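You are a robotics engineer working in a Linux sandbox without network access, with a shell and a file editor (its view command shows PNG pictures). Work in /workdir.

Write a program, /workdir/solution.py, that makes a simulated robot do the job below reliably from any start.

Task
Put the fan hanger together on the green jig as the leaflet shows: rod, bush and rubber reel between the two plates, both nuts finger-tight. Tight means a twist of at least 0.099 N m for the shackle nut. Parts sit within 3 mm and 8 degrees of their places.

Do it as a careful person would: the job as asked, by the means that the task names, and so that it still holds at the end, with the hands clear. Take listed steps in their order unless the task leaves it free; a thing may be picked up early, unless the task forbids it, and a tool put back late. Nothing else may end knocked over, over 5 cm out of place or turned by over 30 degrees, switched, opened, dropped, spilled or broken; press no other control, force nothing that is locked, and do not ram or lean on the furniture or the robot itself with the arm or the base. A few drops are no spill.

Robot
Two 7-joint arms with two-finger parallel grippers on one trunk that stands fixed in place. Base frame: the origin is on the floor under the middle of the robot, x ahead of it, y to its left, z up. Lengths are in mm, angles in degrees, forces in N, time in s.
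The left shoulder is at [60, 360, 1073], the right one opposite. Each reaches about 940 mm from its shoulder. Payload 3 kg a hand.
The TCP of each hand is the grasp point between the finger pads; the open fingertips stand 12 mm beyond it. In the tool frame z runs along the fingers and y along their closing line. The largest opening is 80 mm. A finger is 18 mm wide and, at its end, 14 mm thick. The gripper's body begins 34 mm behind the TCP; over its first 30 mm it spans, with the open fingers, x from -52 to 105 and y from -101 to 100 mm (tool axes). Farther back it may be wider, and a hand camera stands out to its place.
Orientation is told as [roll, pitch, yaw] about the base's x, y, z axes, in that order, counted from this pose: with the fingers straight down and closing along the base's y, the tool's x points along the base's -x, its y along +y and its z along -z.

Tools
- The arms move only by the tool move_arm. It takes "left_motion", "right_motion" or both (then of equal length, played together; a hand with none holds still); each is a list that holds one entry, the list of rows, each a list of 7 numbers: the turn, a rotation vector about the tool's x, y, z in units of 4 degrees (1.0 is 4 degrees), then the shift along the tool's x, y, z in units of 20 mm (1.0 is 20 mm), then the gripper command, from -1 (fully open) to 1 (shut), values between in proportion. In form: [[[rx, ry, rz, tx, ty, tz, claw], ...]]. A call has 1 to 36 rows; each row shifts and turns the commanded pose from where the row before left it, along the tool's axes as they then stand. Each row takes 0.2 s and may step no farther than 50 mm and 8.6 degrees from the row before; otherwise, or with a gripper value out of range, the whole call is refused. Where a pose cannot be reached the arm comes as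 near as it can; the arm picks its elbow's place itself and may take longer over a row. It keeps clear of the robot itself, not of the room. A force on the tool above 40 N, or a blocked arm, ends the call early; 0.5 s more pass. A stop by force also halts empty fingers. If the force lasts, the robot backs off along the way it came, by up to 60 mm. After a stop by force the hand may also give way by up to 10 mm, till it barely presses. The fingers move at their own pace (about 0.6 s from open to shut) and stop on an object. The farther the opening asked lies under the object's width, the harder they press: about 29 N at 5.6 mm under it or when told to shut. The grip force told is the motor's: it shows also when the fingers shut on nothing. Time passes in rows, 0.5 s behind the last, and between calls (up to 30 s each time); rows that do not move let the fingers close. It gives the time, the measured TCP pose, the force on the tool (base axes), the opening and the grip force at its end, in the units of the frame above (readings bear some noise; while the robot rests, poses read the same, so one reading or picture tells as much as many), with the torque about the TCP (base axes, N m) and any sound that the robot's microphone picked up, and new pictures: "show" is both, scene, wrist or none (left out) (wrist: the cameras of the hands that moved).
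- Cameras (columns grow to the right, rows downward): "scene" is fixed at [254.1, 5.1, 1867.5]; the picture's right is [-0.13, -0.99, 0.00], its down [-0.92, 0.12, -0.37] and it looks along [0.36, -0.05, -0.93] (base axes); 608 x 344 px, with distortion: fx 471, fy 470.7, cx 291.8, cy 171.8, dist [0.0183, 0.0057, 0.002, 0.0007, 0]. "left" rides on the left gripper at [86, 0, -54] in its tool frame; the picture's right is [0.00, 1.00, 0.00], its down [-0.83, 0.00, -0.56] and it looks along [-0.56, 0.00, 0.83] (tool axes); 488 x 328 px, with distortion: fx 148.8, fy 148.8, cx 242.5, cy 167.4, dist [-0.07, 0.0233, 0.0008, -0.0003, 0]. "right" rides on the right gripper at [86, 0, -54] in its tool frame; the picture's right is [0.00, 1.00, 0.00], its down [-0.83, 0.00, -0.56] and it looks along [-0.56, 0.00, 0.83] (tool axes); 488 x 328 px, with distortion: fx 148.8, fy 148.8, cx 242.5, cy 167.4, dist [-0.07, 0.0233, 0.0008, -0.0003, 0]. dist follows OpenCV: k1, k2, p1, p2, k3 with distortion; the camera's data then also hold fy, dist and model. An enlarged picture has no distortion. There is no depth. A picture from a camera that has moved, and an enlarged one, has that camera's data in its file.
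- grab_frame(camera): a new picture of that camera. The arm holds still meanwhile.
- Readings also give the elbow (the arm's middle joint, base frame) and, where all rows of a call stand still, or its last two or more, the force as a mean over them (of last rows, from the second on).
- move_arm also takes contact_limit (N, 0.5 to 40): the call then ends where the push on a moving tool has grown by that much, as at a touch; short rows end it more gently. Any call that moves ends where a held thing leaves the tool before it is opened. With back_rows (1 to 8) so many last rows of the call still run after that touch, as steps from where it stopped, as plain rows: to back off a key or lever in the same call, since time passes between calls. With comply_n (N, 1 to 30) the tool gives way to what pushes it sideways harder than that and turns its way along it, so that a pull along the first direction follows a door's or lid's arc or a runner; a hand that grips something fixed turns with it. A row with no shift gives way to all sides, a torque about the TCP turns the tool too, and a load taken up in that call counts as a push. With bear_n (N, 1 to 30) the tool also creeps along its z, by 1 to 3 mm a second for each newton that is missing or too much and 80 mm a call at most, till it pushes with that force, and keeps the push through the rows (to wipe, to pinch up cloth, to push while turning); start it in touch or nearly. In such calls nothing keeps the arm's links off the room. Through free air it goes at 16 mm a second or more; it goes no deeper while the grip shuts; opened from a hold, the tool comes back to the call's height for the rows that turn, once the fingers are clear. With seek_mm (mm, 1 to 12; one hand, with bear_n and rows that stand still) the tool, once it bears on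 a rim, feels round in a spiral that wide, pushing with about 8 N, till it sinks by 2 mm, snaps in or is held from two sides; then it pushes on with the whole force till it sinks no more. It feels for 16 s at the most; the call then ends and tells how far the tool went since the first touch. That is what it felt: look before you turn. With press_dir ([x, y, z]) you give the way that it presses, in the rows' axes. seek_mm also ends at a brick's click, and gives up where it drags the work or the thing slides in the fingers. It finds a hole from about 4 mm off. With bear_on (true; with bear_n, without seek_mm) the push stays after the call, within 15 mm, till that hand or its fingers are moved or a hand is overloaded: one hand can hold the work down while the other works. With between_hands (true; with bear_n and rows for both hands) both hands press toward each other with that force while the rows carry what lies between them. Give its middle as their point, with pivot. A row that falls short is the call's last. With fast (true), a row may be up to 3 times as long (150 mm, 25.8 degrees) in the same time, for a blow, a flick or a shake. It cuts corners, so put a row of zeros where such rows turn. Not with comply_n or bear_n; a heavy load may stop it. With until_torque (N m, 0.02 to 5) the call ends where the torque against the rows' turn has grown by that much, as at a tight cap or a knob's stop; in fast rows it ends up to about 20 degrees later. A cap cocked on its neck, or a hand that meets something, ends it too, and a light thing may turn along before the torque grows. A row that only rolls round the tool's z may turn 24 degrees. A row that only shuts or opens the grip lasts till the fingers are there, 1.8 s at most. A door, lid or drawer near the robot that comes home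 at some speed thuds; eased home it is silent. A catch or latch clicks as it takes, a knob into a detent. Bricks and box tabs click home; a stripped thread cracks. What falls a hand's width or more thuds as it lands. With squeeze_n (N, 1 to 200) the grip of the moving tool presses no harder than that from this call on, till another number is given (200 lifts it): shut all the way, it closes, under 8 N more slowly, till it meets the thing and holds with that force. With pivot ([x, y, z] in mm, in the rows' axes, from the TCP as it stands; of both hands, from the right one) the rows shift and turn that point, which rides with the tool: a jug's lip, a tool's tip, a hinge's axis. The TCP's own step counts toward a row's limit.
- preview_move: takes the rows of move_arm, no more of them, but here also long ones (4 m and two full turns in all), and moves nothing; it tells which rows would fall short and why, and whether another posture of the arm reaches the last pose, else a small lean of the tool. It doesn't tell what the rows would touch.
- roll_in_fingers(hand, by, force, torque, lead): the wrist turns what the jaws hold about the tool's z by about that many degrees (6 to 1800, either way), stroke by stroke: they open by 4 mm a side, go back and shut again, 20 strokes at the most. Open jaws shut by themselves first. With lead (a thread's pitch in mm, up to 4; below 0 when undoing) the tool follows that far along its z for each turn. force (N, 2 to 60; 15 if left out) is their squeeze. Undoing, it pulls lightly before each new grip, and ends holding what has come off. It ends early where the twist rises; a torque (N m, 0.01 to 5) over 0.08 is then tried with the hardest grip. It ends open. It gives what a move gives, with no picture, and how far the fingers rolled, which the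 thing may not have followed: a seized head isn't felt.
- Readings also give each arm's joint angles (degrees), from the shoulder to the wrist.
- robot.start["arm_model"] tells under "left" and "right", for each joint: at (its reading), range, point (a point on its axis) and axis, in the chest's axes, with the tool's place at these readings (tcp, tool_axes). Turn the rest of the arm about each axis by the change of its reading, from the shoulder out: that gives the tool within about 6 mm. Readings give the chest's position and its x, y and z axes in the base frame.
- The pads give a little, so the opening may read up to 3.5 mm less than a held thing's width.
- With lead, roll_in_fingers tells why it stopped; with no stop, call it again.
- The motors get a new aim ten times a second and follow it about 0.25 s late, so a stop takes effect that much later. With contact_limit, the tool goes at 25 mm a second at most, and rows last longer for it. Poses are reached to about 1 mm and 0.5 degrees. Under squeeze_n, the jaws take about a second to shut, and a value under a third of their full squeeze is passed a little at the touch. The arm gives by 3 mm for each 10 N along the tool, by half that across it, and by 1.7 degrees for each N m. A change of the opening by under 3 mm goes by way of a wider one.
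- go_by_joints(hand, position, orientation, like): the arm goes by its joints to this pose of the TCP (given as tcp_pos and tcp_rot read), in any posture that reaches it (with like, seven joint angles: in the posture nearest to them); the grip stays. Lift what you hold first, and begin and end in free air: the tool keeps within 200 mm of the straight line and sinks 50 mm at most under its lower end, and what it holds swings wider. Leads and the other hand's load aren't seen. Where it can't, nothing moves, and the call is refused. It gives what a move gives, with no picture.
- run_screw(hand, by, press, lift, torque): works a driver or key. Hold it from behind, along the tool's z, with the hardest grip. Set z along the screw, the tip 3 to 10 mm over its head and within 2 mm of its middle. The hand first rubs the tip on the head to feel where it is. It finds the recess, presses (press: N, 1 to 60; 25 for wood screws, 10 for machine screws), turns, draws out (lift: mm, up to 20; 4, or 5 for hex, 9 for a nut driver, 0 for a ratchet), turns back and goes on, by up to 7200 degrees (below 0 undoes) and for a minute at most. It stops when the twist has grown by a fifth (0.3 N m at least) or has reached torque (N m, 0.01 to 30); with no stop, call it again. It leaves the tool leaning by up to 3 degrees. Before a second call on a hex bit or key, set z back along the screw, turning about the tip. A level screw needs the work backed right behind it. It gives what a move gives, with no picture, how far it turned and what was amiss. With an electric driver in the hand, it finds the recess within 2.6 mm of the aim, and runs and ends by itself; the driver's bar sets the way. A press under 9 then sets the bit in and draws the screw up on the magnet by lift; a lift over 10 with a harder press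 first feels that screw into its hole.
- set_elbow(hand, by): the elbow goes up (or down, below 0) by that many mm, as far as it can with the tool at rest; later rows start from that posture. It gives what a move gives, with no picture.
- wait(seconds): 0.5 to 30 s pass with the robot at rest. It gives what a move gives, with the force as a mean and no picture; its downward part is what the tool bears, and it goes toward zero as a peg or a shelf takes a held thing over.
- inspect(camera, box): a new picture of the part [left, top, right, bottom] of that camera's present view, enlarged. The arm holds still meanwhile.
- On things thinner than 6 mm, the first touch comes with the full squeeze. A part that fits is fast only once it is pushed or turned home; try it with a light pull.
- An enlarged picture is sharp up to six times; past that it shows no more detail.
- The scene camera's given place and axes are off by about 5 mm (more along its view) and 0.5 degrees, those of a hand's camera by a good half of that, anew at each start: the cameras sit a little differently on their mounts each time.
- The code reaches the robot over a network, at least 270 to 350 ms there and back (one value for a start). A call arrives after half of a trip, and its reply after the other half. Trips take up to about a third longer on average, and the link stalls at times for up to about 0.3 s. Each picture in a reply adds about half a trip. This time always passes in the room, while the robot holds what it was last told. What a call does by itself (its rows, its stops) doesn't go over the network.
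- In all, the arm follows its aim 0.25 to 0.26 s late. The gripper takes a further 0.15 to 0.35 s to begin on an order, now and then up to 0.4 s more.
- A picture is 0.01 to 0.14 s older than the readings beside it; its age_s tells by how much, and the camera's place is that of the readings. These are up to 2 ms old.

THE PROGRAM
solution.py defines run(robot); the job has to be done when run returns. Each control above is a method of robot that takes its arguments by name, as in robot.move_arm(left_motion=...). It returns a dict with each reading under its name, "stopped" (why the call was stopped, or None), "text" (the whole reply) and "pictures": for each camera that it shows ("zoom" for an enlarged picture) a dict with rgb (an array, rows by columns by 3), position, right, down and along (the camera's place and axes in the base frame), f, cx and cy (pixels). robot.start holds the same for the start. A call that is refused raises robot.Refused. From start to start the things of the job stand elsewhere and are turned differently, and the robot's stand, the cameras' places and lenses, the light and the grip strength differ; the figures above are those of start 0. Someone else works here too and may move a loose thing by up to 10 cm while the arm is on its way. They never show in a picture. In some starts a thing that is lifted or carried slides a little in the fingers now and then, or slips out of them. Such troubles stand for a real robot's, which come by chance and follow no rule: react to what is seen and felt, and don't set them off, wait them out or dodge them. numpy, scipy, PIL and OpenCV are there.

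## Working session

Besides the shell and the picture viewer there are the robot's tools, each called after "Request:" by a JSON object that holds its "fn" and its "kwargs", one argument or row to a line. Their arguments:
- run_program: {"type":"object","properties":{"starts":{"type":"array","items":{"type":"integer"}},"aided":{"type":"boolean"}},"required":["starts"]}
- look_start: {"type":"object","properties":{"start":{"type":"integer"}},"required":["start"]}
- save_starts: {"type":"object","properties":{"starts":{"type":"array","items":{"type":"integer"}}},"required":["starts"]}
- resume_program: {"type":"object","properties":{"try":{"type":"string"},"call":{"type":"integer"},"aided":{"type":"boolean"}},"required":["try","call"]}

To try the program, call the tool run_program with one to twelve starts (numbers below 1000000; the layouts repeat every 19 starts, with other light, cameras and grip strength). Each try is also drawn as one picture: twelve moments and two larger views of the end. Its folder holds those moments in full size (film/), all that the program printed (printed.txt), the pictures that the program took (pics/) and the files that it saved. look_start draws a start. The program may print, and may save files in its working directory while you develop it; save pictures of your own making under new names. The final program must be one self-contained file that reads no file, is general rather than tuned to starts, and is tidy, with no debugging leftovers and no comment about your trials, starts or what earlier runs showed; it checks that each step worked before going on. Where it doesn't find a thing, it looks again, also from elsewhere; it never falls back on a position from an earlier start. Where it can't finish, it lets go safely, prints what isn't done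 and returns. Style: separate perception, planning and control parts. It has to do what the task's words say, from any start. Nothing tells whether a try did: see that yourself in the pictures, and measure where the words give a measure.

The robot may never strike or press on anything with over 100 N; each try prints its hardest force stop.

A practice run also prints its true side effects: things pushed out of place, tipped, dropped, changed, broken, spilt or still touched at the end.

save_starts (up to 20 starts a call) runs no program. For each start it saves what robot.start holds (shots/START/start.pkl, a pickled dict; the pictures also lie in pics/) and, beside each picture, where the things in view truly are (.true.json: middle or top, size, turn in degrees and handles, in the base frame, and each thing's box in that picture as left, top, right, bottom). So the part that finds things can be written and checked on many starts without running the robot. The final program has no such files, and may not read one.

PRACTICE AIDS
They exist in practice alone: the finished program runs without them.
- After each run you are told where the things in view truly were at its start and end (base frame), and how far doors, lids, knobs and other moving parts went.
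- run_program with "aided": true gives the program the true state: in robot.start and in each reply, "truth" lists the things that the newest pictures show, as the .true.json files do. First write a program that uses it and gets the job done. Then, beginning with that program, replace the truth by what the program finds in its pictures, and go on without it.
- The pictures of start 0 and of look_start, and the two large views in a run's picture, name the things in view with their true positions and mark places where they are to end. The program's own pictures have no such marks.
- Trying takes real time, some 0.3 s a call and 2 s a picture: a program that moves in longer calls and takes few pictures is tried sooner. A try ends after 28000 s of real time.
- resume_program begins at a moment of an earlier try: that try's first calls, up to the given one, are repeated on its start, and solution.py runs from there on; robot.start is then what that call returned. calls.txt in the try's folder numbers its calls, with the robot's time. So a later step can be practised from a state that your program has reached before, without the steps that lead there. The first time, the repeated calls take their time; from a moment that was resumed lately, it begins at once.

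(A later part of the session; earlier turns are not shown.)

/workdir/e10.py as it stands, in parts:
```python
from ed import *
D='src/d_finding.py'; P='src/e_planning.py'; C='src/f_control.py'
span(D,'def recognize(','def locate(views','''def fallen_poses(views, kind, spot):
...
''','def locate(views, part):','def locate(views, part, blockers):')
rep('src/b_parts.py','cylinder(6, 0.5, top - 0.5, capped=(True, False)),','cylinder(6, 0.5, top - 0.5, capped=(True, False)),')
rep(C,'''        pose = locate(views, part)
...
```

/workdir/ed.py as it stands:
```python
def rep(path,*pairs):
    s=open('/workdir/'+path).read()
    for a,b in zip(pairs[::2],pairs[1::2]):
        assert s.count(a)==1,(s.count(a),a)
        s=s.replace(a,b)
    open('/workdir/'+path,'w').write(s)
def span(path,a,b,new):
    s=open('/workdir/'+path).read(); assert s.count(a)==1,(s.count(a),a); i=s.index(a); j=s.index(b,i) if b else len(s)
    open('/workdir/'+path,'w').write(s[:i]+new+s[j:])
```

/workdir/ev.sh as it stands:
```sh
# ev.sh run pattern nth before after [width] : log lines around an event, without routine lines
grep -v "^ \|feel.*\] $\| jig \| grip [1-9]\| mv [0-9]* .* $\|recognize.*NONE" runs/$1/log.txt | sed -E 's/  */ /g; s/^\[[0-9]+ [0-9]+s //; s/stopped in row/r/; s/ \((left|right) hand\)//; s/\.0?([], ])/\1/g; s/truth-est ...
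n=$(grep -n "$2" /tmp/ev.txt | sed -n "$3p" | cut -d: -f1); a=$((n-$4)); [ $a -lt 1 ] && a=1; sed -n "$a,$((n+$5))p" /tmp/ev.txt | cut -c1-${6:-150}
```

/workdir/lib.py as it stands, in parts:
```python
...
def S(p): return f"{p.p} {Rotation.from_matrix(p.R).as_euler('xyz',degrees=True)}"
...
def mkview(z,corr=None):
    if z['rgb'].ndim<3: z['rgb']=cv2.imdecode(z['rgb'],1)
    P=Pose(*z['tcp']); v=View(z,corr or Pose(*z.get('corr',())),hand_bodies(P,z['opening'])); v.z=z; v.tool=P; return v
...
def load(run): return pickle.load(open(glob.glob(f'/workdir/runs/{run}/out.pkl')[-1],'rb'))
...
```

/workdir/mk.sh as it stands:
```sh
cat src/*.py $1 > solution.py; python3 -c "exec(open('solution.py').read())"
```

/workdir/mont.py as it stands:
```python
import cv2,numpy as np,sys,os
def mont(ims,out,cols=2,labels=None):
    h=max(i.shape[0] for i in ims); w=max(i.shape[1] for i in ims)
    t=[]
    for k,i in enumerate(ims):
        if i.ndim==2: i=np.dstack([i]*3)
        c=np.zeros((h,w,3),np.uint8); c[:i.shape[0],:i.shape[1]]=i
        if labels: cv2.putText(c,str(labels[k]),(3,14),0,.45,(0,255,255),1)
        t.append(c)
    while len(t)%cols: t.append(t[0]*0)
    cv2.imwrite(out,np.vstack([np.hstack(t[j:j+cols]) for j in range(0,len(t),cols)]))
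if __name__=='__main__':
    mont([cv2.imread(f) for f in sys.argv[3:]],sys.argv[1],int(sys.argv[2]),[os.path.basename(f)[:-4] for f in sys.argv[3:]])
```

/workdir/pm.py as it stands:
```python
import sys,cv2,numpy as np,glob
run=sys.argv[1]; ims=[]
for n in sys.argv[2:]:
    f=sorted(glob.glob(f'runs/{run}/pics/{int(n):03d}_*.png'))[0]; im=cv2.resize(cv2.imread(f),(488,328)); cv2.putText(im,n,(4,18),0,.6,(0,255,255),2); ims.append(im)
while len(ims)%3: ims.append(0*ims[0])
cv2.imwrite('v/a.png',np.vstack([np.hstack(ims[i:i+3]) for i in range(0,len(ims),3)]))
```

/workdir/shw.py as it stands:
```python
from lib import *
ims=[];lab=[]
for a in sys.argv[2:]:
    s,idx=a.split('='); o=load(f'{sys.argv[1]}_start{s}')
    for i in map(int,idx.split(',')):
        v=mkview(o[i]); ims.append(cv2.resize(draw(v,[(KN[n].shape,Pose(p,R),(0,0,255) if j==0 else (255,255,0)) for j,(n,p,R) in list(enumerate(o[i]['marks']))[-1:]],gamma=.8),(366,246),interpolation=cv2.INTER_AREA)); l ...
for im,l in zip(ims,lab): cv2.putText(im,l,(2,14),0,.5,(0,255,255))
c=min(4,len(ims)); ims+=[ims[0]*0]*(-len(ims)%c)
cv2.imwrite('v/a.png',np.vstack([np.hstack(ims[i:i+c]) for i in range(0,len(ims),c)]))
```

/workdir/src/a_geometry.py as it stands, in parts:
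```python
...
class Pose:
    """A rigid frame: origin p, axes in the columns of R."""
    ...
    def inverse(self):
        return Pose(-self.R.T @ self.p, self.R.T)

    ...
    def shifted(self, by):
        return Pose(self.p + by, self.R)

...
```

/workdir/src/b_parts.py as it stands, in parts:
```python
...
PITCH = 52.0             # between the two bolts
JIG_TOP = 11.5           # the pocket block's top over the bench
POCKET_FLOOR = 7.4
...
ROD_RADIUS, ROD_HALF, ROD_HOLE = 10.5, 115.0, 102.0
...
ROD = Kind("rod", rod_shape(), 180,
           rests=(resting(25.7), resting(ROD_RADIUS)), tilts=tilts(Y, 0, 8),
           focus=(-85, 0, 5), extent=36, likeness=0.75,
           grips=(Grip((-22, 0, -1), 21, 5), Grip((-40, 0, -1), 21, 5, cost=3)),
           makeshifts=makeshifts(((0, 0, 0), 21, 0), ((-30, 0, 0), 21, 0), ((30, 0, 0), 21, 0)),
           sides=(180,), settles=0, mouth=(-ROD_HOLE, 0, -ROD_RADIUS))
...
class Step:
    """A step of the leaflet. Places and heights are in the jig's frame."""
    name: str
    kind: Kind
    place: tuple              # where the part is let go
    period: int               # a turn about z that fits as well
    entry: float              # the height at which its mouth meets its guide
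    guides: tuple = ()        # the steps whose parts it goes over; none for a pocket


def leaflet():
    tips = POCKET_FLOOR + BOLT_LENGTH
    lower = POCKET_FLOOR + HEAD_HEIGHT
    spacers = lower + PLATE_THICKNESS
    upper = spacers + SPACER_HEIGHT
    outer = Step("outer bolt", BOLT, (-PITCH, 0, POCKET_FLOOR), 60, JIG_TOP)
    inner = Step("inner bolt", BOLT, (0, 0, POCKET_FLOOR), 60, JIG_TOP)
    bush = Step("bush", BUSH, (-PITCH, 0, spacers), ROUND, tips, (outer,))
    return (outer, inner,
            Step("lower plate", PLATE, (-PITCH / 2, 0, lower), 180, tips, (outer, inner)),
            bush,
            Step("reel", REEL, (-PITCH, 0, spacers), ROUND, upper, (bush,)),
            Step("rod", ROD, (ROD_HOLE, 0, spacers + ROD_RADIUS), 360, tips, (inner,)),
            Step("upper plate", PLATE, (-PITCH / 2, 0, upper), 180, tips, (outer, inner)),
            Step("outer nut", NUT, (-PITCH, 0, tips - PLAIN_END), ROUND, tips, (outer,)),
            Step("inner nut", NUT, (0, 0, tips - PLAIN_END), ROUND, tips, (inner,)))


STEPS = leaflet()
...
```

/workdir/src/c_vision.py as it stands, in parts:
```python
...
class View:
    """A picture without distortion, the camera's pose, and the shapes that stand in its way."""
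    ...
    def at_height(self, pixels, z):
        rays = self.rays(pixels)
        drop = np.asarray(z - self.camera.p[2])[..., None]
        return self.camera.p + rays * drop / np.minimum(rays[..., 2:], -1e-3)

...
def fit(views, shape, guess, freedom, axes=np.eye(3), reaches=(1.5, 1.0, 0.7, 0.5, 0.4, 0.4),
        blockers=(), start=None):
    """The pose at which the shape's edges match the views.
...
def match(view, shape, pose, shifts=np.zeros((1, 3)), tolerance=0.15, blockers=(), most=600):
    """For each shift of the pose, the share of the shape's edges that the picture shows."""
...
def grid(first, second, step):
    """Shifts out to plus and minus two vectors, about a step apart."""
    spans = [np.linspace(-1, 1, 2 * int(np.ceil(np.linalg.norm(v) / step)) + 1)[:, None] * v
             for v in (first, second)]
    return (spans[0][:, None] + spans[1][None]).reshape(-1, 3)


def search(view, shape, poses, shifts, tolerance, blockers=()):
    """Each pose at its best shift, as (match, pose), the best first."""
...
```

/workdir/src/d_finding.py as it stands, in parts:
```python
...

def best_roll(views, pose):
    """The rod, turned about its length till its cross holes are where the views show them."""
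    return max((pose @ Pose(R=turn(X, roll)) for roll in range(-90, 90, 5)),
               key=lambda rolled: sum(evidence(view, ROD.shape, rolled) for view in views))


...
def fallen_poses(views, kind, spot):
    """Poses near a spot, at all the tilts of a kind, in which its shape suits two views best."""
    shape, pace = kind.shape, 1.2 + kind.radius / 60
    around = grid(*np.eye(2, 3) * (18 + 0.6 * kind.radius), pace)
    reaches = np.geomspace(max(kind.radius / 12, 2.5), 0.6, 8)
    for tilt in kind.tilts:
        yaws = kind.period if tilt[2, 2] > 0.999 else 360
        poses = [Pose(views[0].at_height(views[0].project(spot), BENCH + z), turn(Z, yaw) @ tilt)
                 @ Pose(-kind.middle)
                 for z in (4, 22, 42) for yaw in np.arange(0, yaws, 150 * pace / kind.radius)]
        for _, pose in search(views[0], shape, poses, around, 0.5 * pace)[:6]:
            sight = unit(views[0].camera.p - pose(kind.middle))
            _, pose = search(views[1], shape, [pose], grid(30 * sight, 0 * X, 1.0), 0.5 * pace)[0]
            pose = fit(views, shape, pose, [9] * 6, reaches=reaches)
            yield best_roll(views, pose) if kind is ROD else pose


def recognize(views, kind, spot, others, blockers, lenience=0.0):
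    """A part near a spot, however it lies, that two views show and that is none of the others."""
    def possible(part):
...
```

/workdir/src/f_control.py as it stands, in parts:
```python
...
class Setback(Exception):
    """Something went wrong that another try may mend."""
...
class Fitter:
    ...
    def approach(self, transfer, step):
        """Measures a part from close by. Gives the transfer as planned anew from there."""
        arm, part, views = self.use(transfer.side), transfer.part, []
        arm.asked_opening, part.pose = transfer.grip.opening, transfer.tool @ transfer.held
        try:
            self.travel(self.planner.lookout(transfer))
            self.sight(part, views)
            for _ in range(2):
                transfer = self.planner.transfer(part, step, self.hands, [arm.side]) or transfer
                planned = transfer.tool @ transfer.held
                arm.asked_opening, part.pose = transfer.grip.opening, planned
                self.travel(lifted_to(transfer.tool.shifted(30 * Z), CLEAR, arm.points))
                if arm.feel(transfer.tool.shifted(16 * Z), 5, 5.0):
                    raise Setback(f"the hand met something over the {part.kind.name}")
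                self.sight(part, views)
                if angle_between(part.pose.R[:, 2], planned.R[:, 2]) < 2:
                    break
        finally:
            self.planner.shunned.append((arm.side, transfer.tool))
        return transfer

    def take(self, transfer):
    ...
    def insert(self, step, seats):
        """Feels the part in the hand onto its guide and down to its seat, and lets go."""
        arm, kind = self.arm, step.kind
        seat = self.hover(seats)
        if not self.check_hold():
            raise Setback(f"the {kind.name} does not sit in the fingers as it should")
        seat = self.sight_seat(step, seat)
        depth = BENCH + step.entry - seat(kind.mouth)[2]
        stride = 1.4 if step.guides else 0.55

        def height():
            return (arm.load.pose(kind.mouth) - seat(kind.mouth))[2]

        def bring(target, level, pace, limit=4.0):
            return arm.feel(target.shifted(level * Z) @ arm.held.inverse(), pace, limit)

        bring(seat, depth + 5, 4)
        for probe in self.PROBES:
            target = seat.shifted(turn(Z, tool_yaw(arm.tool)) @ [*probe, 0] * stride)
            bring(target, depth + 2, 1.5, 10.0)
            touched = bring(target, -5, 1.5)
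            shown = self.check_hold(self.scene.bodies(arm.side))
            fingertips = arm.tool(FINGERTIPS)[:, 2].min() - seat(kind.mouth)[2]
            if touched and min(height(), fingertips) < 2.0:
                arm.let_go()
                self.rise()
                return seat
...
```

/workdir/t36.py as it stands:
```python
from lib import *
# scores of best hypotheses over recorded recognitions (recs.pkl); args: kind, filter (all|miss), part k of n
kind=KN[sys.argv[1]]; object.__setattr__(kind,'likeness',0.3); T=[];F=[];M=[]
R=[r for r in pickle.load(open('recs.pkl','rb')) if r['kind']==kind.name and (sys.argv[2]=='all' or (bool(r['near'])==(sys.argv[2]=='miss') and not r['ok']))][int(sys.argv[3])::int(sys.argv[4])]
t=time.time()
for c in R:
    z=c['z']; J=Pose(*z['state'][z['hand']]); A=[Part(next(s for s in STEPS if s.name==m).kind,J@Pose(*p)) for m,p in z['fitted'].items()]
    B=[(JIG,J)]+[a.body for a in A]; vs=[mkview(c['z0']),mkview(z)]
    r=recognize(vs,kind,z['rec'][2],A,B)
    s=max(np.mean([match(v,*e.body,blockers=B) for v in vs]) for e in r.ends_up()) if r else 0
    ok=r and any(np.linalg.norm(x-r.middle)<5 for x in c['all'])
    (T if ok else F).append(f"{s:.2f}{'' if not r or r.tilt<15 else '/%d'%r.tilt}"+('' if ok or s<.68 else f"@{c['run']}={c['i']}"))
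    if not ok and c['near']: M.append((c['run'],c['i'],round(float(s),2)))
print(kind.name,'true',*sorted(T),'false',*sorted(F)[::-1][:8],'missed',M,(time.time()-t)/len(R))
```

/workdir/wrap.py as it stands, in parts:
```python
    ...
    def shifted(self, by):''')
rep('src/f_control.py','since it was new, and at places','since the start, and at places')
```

View /workdir/v/a.png

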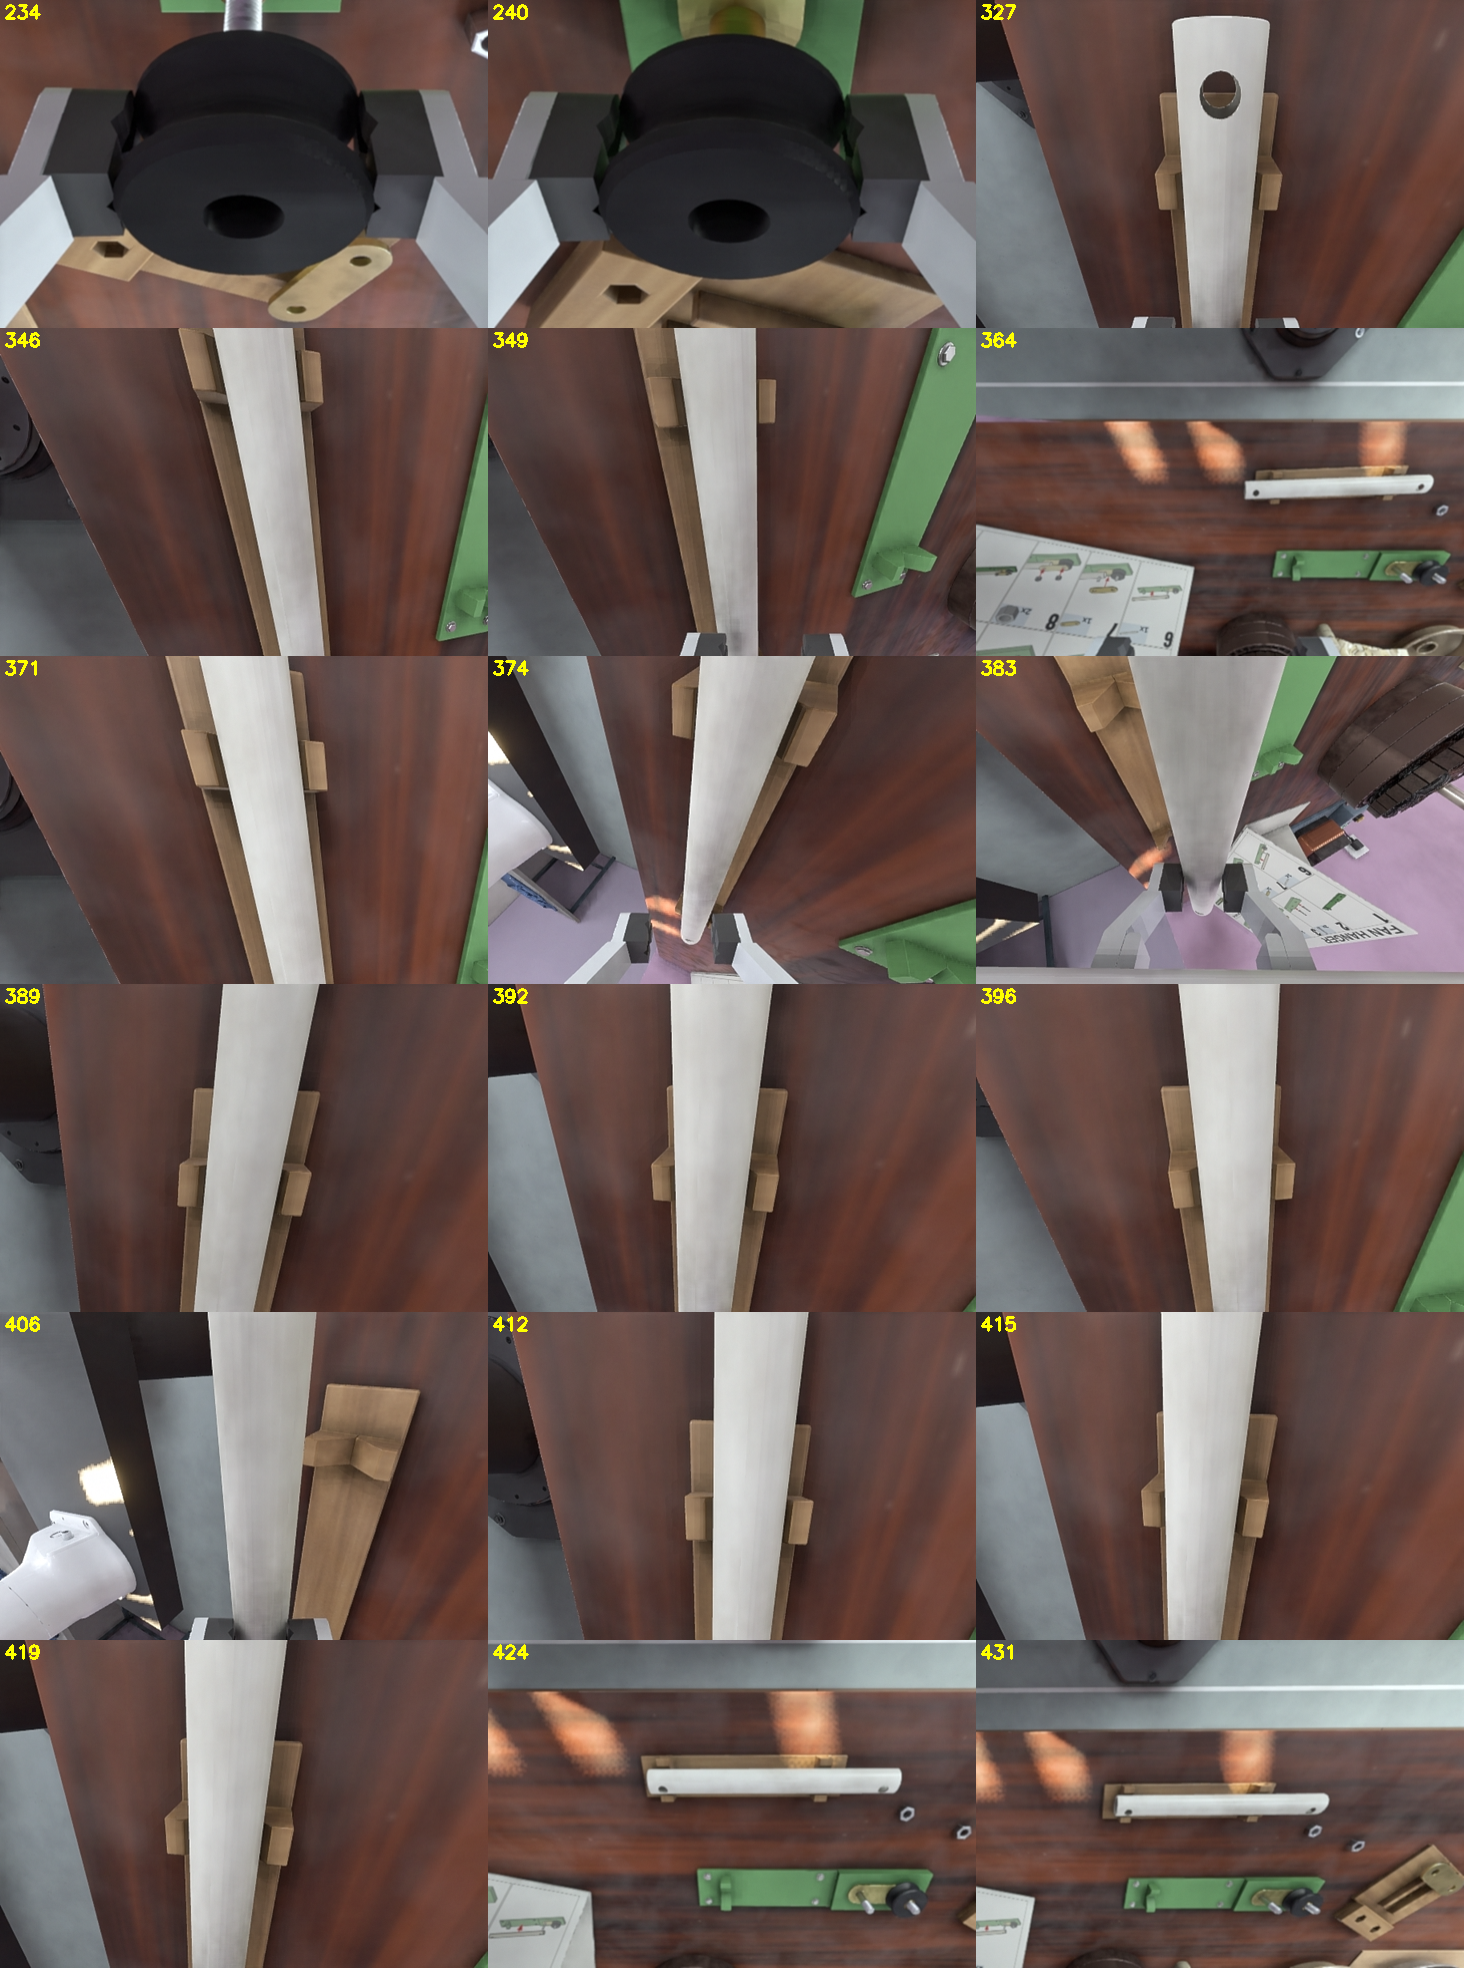

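```bash
cd /workdir; cat > t41.py <<'E'
import glob,re,collections,sys
C=collections.defaultdict(list)
for f in sorted(glob.glob('runs/0[12]*/log.txt')):
    if f<'runs/'+sys.argv[1]: continue
    n=0; lean=None; step=None; ins=False
    for l in open(f):
        if 'STEP' in l: step=l.split('STEP')[1].strip()
        if ' hover' in l: n=0; lean=re.search(r'lean (\S+)',l)[1]; ins=False
        if '] jig' in l: ins=True
        if 'feel' in l and 'TOUCH' in l: n+=1
        if ins and ('let go' in l or 'does not go' in l): C[step].append((n,f[5:8]+'_'+f.split('start')[1].split('/')[0],lean)); ins=False
for k,v in C.items(): print(k,sorted(collections.Counter(x[0] for x in v).items()),[x for x in v if x[0]>2])
E
python3 t41.py 017; python3 pm.py 025_start191 336 337 338 339 340 342 357 358 359
```

```text
(no output)
```

View /workdir/v/a.png

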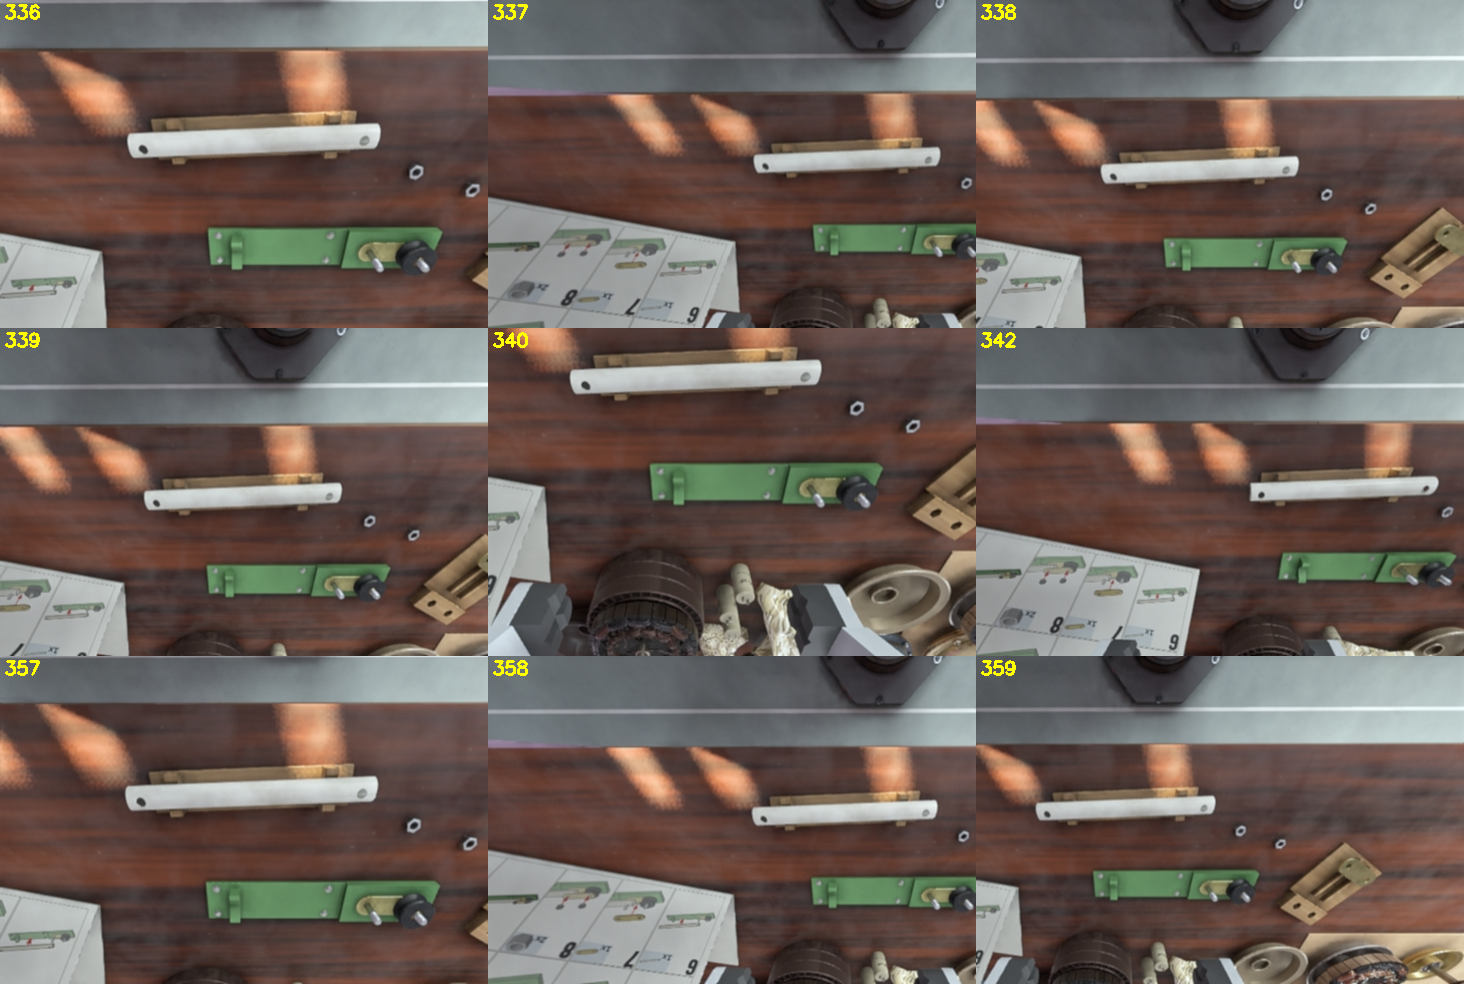

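```bash
cd /workdir; sed -i "s/'\] jig' in l/re.search(r'\\\\] +jig',l)/" t41.py; python3 t41.py 017; cat > t42.py <<'E'
from lib import *
import json
def pv(run,n):
    f=glob.glob(f'runs/{run}/pics/{n:03d}_*.png')[0]; z=json.load(open(f[:-3]+'json')); z['rgb']=cv2.imread(f)[...,::-1]; return View(z)
if __name__=='__main__':
  for a,b in ((337,342),(358,364),(425,431)):
    vs=[pv('025_start191',a),pv('025_start191',b)]; spot=vs[0].at_height(vs[0].size/2,810); t=time.time()
    r=recognize(vs,ROD,spot,[],[]); print(spot,r and (S(r.pose),[match(v,*r.body) for v in vs]),time.time()-t)
E
python3 t42.py
```

```text
outer bolt [(1, 66), (2, 4), (3, 4), (7, 2), (15, 2), (16, 1)] [(3, '017_9', '-0'), (7, '018_5', '-20'), (3, '019_102', '0'), (15, '019_103', '-0'), (15, '019_103', '0'), (16, '019_103', '-0'), (3, '023_144', '0'), (3, '023_145', '0'), (7, '023_146', '0')]
inner bolt [(0, 1), (1, 62), (2, 3), (3, 5), (7, 1), (13, 2)] [(3, '019_100', '-10'), (3, '020_110', '-0'), (13, '020_111', '-0'), (3, '021_125', '-0'), (13, '021_130', '-0'), (7, '021_131', '0'), (3, '021_133', '-0'), (3, '023_144', '0')]
lower plate [(0, 1), (1, 61), (13, 3)] [(13, '021_126', '0'), (13, '021_126', '-0'), (13, '021_126', '-0')]
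bush [(1, 60), (2, 2), (3, 2), (10, 1)] [(3, '018_13', '0'), (10, '021_132', '0'), (3, '022_122', '-20')]
reel [(1, 53), (2, 1), (3, 4), (4, 1), (5, 1), (13, 1)] [(5, '018_13', '-10'), (3, '020_110', '30'), (3, '020_112', '-0'), (13, '021_122', '45'), (3, '021_130', '-10'), (3, '022_130', '-10'), (4, '023_146', '-10')]
rod [(1, 63), (2, 2)] []
upper plate [(1, 56), (3, 1)] [(3, '021_129', '-0')]
outer nut [(1, 53), (2, 2)] []
inner nut [(1, 65), (2, 2), (3, 1)] [(3, '021_129', '-0')]
[ 466.52 -304.53  810.  ] ('[ 457.79 -187.28  835.49] [81.52 -2.91 92.57]', [array([0.78], dtype=float32), array([0.77], dtype=float32)]) 6.6375017166137695
[ 470.66 -303.7   810.  ] ('[ 457.34 -181.9   837.26] [85.52 -5.38 93.14]', [array([0.79], dtype=float32), array([0.79], dtype=float32)]) 6.044560670852661
[457.21 -16.06 810.  ] ('[ 456.98 -119.68  830.51] [82.43  1.92 89.96]', [array([0.97], dtype=float32), array([0.91], dtype=float32)]) 5.35215950012207
```

```bash
cd /workdir; cat > t43.py <<'E'
from lib import *
D=[]
for f in sorted(glob.glob('runs/02[1-4]*/out.pkl')):
    o=pickle.load(open(f,'rb'))
    for i,z in enumerate(o):
        m=[x for x in z['marks'] if x[0]=='rod']
        if len(m)==2 and z['opening']>25 and 'rod' not in z['fitted'] and 'rec' not in z:
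            P=Pose(*m[1][1:]); J=Pose(*z['state'][z['hand']])
            if np.linalg.norm(J.inverse()(P.p)-STEPS[5].place)<4: continue
            v=mkview(z); s=match(v,ROD.shape,P,np.outer([0,5,-5],P.R[:,0])); D.append((round(float(s[0]-s[1:].max()),2),round(float(s[0]),2),f[5:17],i))
D.sort(); print(len(D),D[:14],D[len(D)//2])
E
python3 t43.py
```

```text
93 [(0.02, 0.79, '023_start148', 66), (0.03, 0.98, '023_start146', 97), (0.06, 0.95, '023_start146', 96), (0.09, 0.97, '023_start139', 65), (0.11, 0.96, '023_start146', 99), (0.15, 0.86, '021_start123', 125), (0.15, 0.91, '023_start146', 100), (0.15, 0.93, '021_start131', 105), (0.16, 0.97, '023_start139', 66), (0.16, 0.98, '023_start146', 88), (0.17, 0.84, '021_start123', 126), (0.17, 0.99, '023_start146', 102), (0.18, 0.95, '023_start143', 57), (0.18, 0.98, '021_start127', 65)] (0.23, 0.97, '023_start148', 57)
```

```bash
cd /workdir; python3 shw.py 023 148=66 146=96,97,99 139=65 143=57; sh ev.sh 023_start146 "p96\]" 1 8 14 170
```

```text
p89] mv 9 [689.8, 16.6, 881.1] [0.3, -0.4, -90.2] F [-0.6, -0.5, -0.7] [-0.04, 0.05, -0.03] o 0 r 9: the held thing left the tool
p89] let go, mouth [690.17 96.25 867.65]
p89] SETBACK the rod is not in the fingers
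p89] LOOK FOR rod [690 17 825] [531 -54 826] [690 -3 826]
p90] changes [565 47]
p95] recognize 31s rod [565 47 810] [562.15 -16.19 807.93][68.2 0 88.7] tilt 68 [0.95, 0.93] d [-1.2 0.2 3.1] yaw -91 tilt 104
p95] STEP rod
p95] plan 7.3s rod left relay [530.57 -53.86 825.7 ] cost 59 [563 -16.2 818 ] yaw -91 lean 0 ((0, 0, 0), 0, 0)
p96] locate rod [561.58 -15.56 810.52][-78.2 -0 -91.3] moved [-0.57 0.63 2.59] [0.95] d [-0.6 -0.4 0.5] yaw -91 tilt 104
p96] plan 16.8s rod left relay [530.57 -53.86 825.7 ] cost 58 [562.8 -15.6 820.7] yaw -91 lean 0 ((0, 0, 0), 0, 0)
p97] locate rod [561.42 -16.58 810.22][-77.3 0.1 -91.4] moved [-0.16 -1.02 -0.3 ] [0.98] d [-0.4 0.6 0.8] yaw -91 tilt 104
p97] grip 0 20.1 23.8 jump [-0.1 -0.2 0.2] F [0.5 0.5 0.9]
p97] hover [524.8 -54.8 895.5] yaw -92 lean 0 o 20.1
p98] held rod d [0.05 1.05 -1.77] [-0.3 -0.41 -0.22] [0.99] d [-0.7 -0.3 -0.2] yaw -92 tilt 152
p98] feel [525.6 -54.2 834.7] yaw -91 lean -0 err [1 -0.2 11.7] F [-1 0.6 0.6] TOUCH
p98] let go, mouth [530.37 47.9 815.28]
p98] plan 0.7s rod left direct cost 10 [531.8 -31.9 834.1] yaw -92 lean 0 
p99] locate rod [532.09 -54.26 825.7 ][-48 0 -91.4] moved [1.51 -0.4 -0 ] [0.96] d [-0.1 0.3 0.3] yaw -91 tilt 134
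p99] plan 3.6s rod left relay [530.57 -53.86 825.7 ] cost 22 [532.7 -32.3 834.1] yaw -91 lean 0 
p100] locate rod [531.83 -54.1 826.28][-47.9 0 -91.5] moved [-0.25 0.16 0.58] [0.91] d [0.2 0.1 -0.3] yaw -91 tilt 134
p100] grip 0 20 24 jump [0.1 0.4 -0.2] F [-0.1 0.5 -0.3]
p100] hover [528.2 -30.5 894.5] yaw -92 lean 0 o 20.0
p101] held rod d [0.05 -0.6 -2.64] [0.55 -0.07 0.52] [0.93] d [-1.3 -0.4 1.6] yaw -92 tilt 178
```

View /workdir/v/a.png

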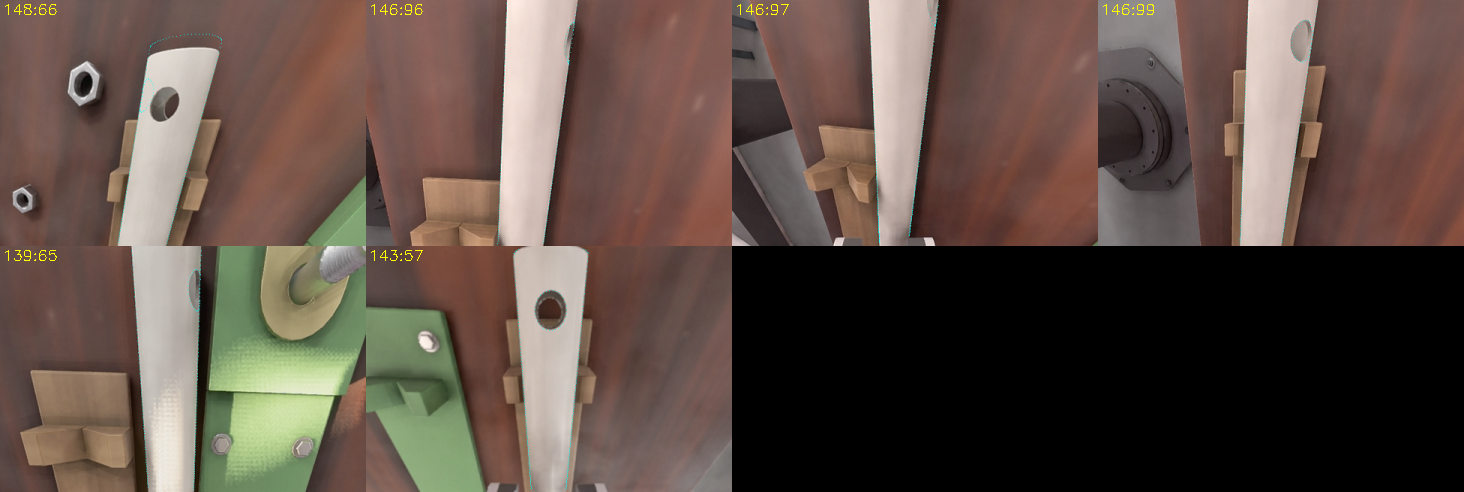

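```bash
cd /workdir; cp -r src old/src_025; python3 - <<'E'
from ed import *
rep('src/d_finding.py','''            pose = fit(views, shape, pose, [9] * 6, reaches=reaches)
            yield best_roll(views, pose) if kind is ROD else pose
''','''            pose = fit(views, shape, pose, [9] * 6, reaches=reaches)
            if kind is ROD:
                pose = fit(views, shape, best_slide(views, pose), [9] * 6, reaches=reaches)
                pose = best_roll(views, pose)
            yield pose
''','''def best_roll(views, pose):''','''def best_slide(views, pose):
    """The rod, slid along its length till its ends are where the views show them."""
    shifts = grid(ROD_HALF * pose.R[:, 0], 0 * X, 1.0)
    scores = sum(match(view, ROD.shape, pose, shifts, 1.5) for view in views)
    return pose.shifted(shifts[scores.argmax()])


def best_roll(views, pose):''')
rep('src/b_parts.py','extent=36, likeness=0.75','extent=36, likeness=0.8',
'''    guides: tuple = ()        # the steps whose parts it goes over; none for a pocket
''','''    guides: tuple = ()        # the steps whose parts it goes over; none for a pocket
    play: float = 1.4         # how far off it may come down and still go in
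''','(-PITCH, 0, POCKET_FLOOR), 60, JIG_TOP)','(-PITCH, 0, POCKET_FLOOR), 60, JIG_TOP, play=0.55)',
'(0, 0, POCKET_FLOOR), 60, JIG_TOP)','(0, 0, POCKET_FLOOR), 60, JIG_TOP, play=0.55)',
'ROUND, upper, (bush,))','ROUND, upper, (bush,), play=0.8)')
rep('src/f_control.py','''        stride = 1.4 if step.guides else 0.55
''','','* stride)','* step.play)',
'''            for _ in range(2):
                transfer = self.planner''','''            for slack in (2, 5, 10):
                transfer = self.planner''',
'''planned.R[:, 2]) < 2:
                    break
        finally:
            self.planner.shunned.append((arm.side, transfer.tool))
        return transfer
''','''planned.R[:, 2]) < slack:
                    return transfer
            raise Setback(f"the views disagree on how the {part.kind.name} lies")
        finally:
            self.planner.shunned.append((arm.side, transfer.tool))
''')
E
python3 t42.py; cat t35.py; python3 t35.py | tail -3; python3 t36.py rod all 0 1
```

```text
[ 466.52 -304.53  810.  ] ('[ 457.97 -148.97  827.84] [-11.63   0.29 -87.88]', [array([0.97], dtype=float32), array([0.96], dtype=float32)]) 7.466486215591431
[ 470.66 -303.7   810.  ] ('[ 458.06 -148.96  827.78] [ 9.4  -0.16 92.08]', [array([0.97], dtype=float32), array([0.95], dtype=float32)]) 7.243919134140015
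[457.21 -16.06 810.  ] ('[ 457.4  -121.57  828.32] [-32.57   0.28 -89.62]', [array([0.93], dtype=float32), array([0.93], dtype=float32)]) 7.724238395690918
from lib import *
# collect recognitions: cases with a true stray part near the spot
out=[]
for run in sorted(glob.glob('runs/019_*')+glob.glob('runs/02*_*')):
    run=os.path.basename(run)
    if 'recognize' not in open(f'runs/{run}/log.txt').read(): continue
    o=load(run)
    for i,z in enumerate(o):
        if 'rec' not in z: continue
        kind=KN[z['rec'][1]]; J=Pose(*z['state'][z['hand']]); A=[Part(next(s for s in STEPS if s.name==m).kind,J@Pose(*p)) for m,p in z['fitted'].items()]
        tr=[x for x in things(z) if x['name'].endswith(kind.name) and not any(np.linalg.norm(a.middle-x['centre'])<4 for a in A)]
        near=[x for x in tr if flat_distance(x['centre'],z['rec'][2])<15+.6*kind.radius]
        found=[Part(kind,Pose(p,R)).middle for n,p,R in z['marks']]
        ok=bool(found) and any(np.linalg.norm(x['centre']-found[0])<5 for x in tr)
        out.append(dict(run=run,i=i,kind=kind.name,z=z,z0=o[z['rec'][0]],near=[(x['centre'],x['tilt']) for x in near],all=[x['centre'] for x in tr],ok=ok))
pickle.dump(out,open('recs.pkl','wb'))
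for k in KN:
    c=[r for r in out if r['kind']==k]; print(k,len(c),'near',sum(bool(r['near']) for r in c),'ok',sum(r['ok'] for r in c),[(r['run'][1:3]+r['run'][9:],r['i'],r['near'][0][0][2],r['near'][0][1]) for r in c if r['near'] and not r['ok']])
rod true 0.93/43 0.93/83 0.94 0.94/82 0.94/82 0.95/23 0.96 0.96 0.96 0.96 0.96/31 0.96/36 0.96/47 false 0.33/83 missed [] 11.71316124711718Traceback (most recent call last):
  File "/workdir/t35.py", line 6, in <module>
    if 'recognize' not in open(f'runs/{run}/log.txt').read(): continue
                          ~~~~^^^^^^^^^^^^^^^^^^^^^^^
FileNotFoundError: [Errno 2] No such file or directory: 'runs/025_start190/log.txt'
```

```bash
cd /workdir; sh mk.sh dbg.py
```

```text
(no output)
```

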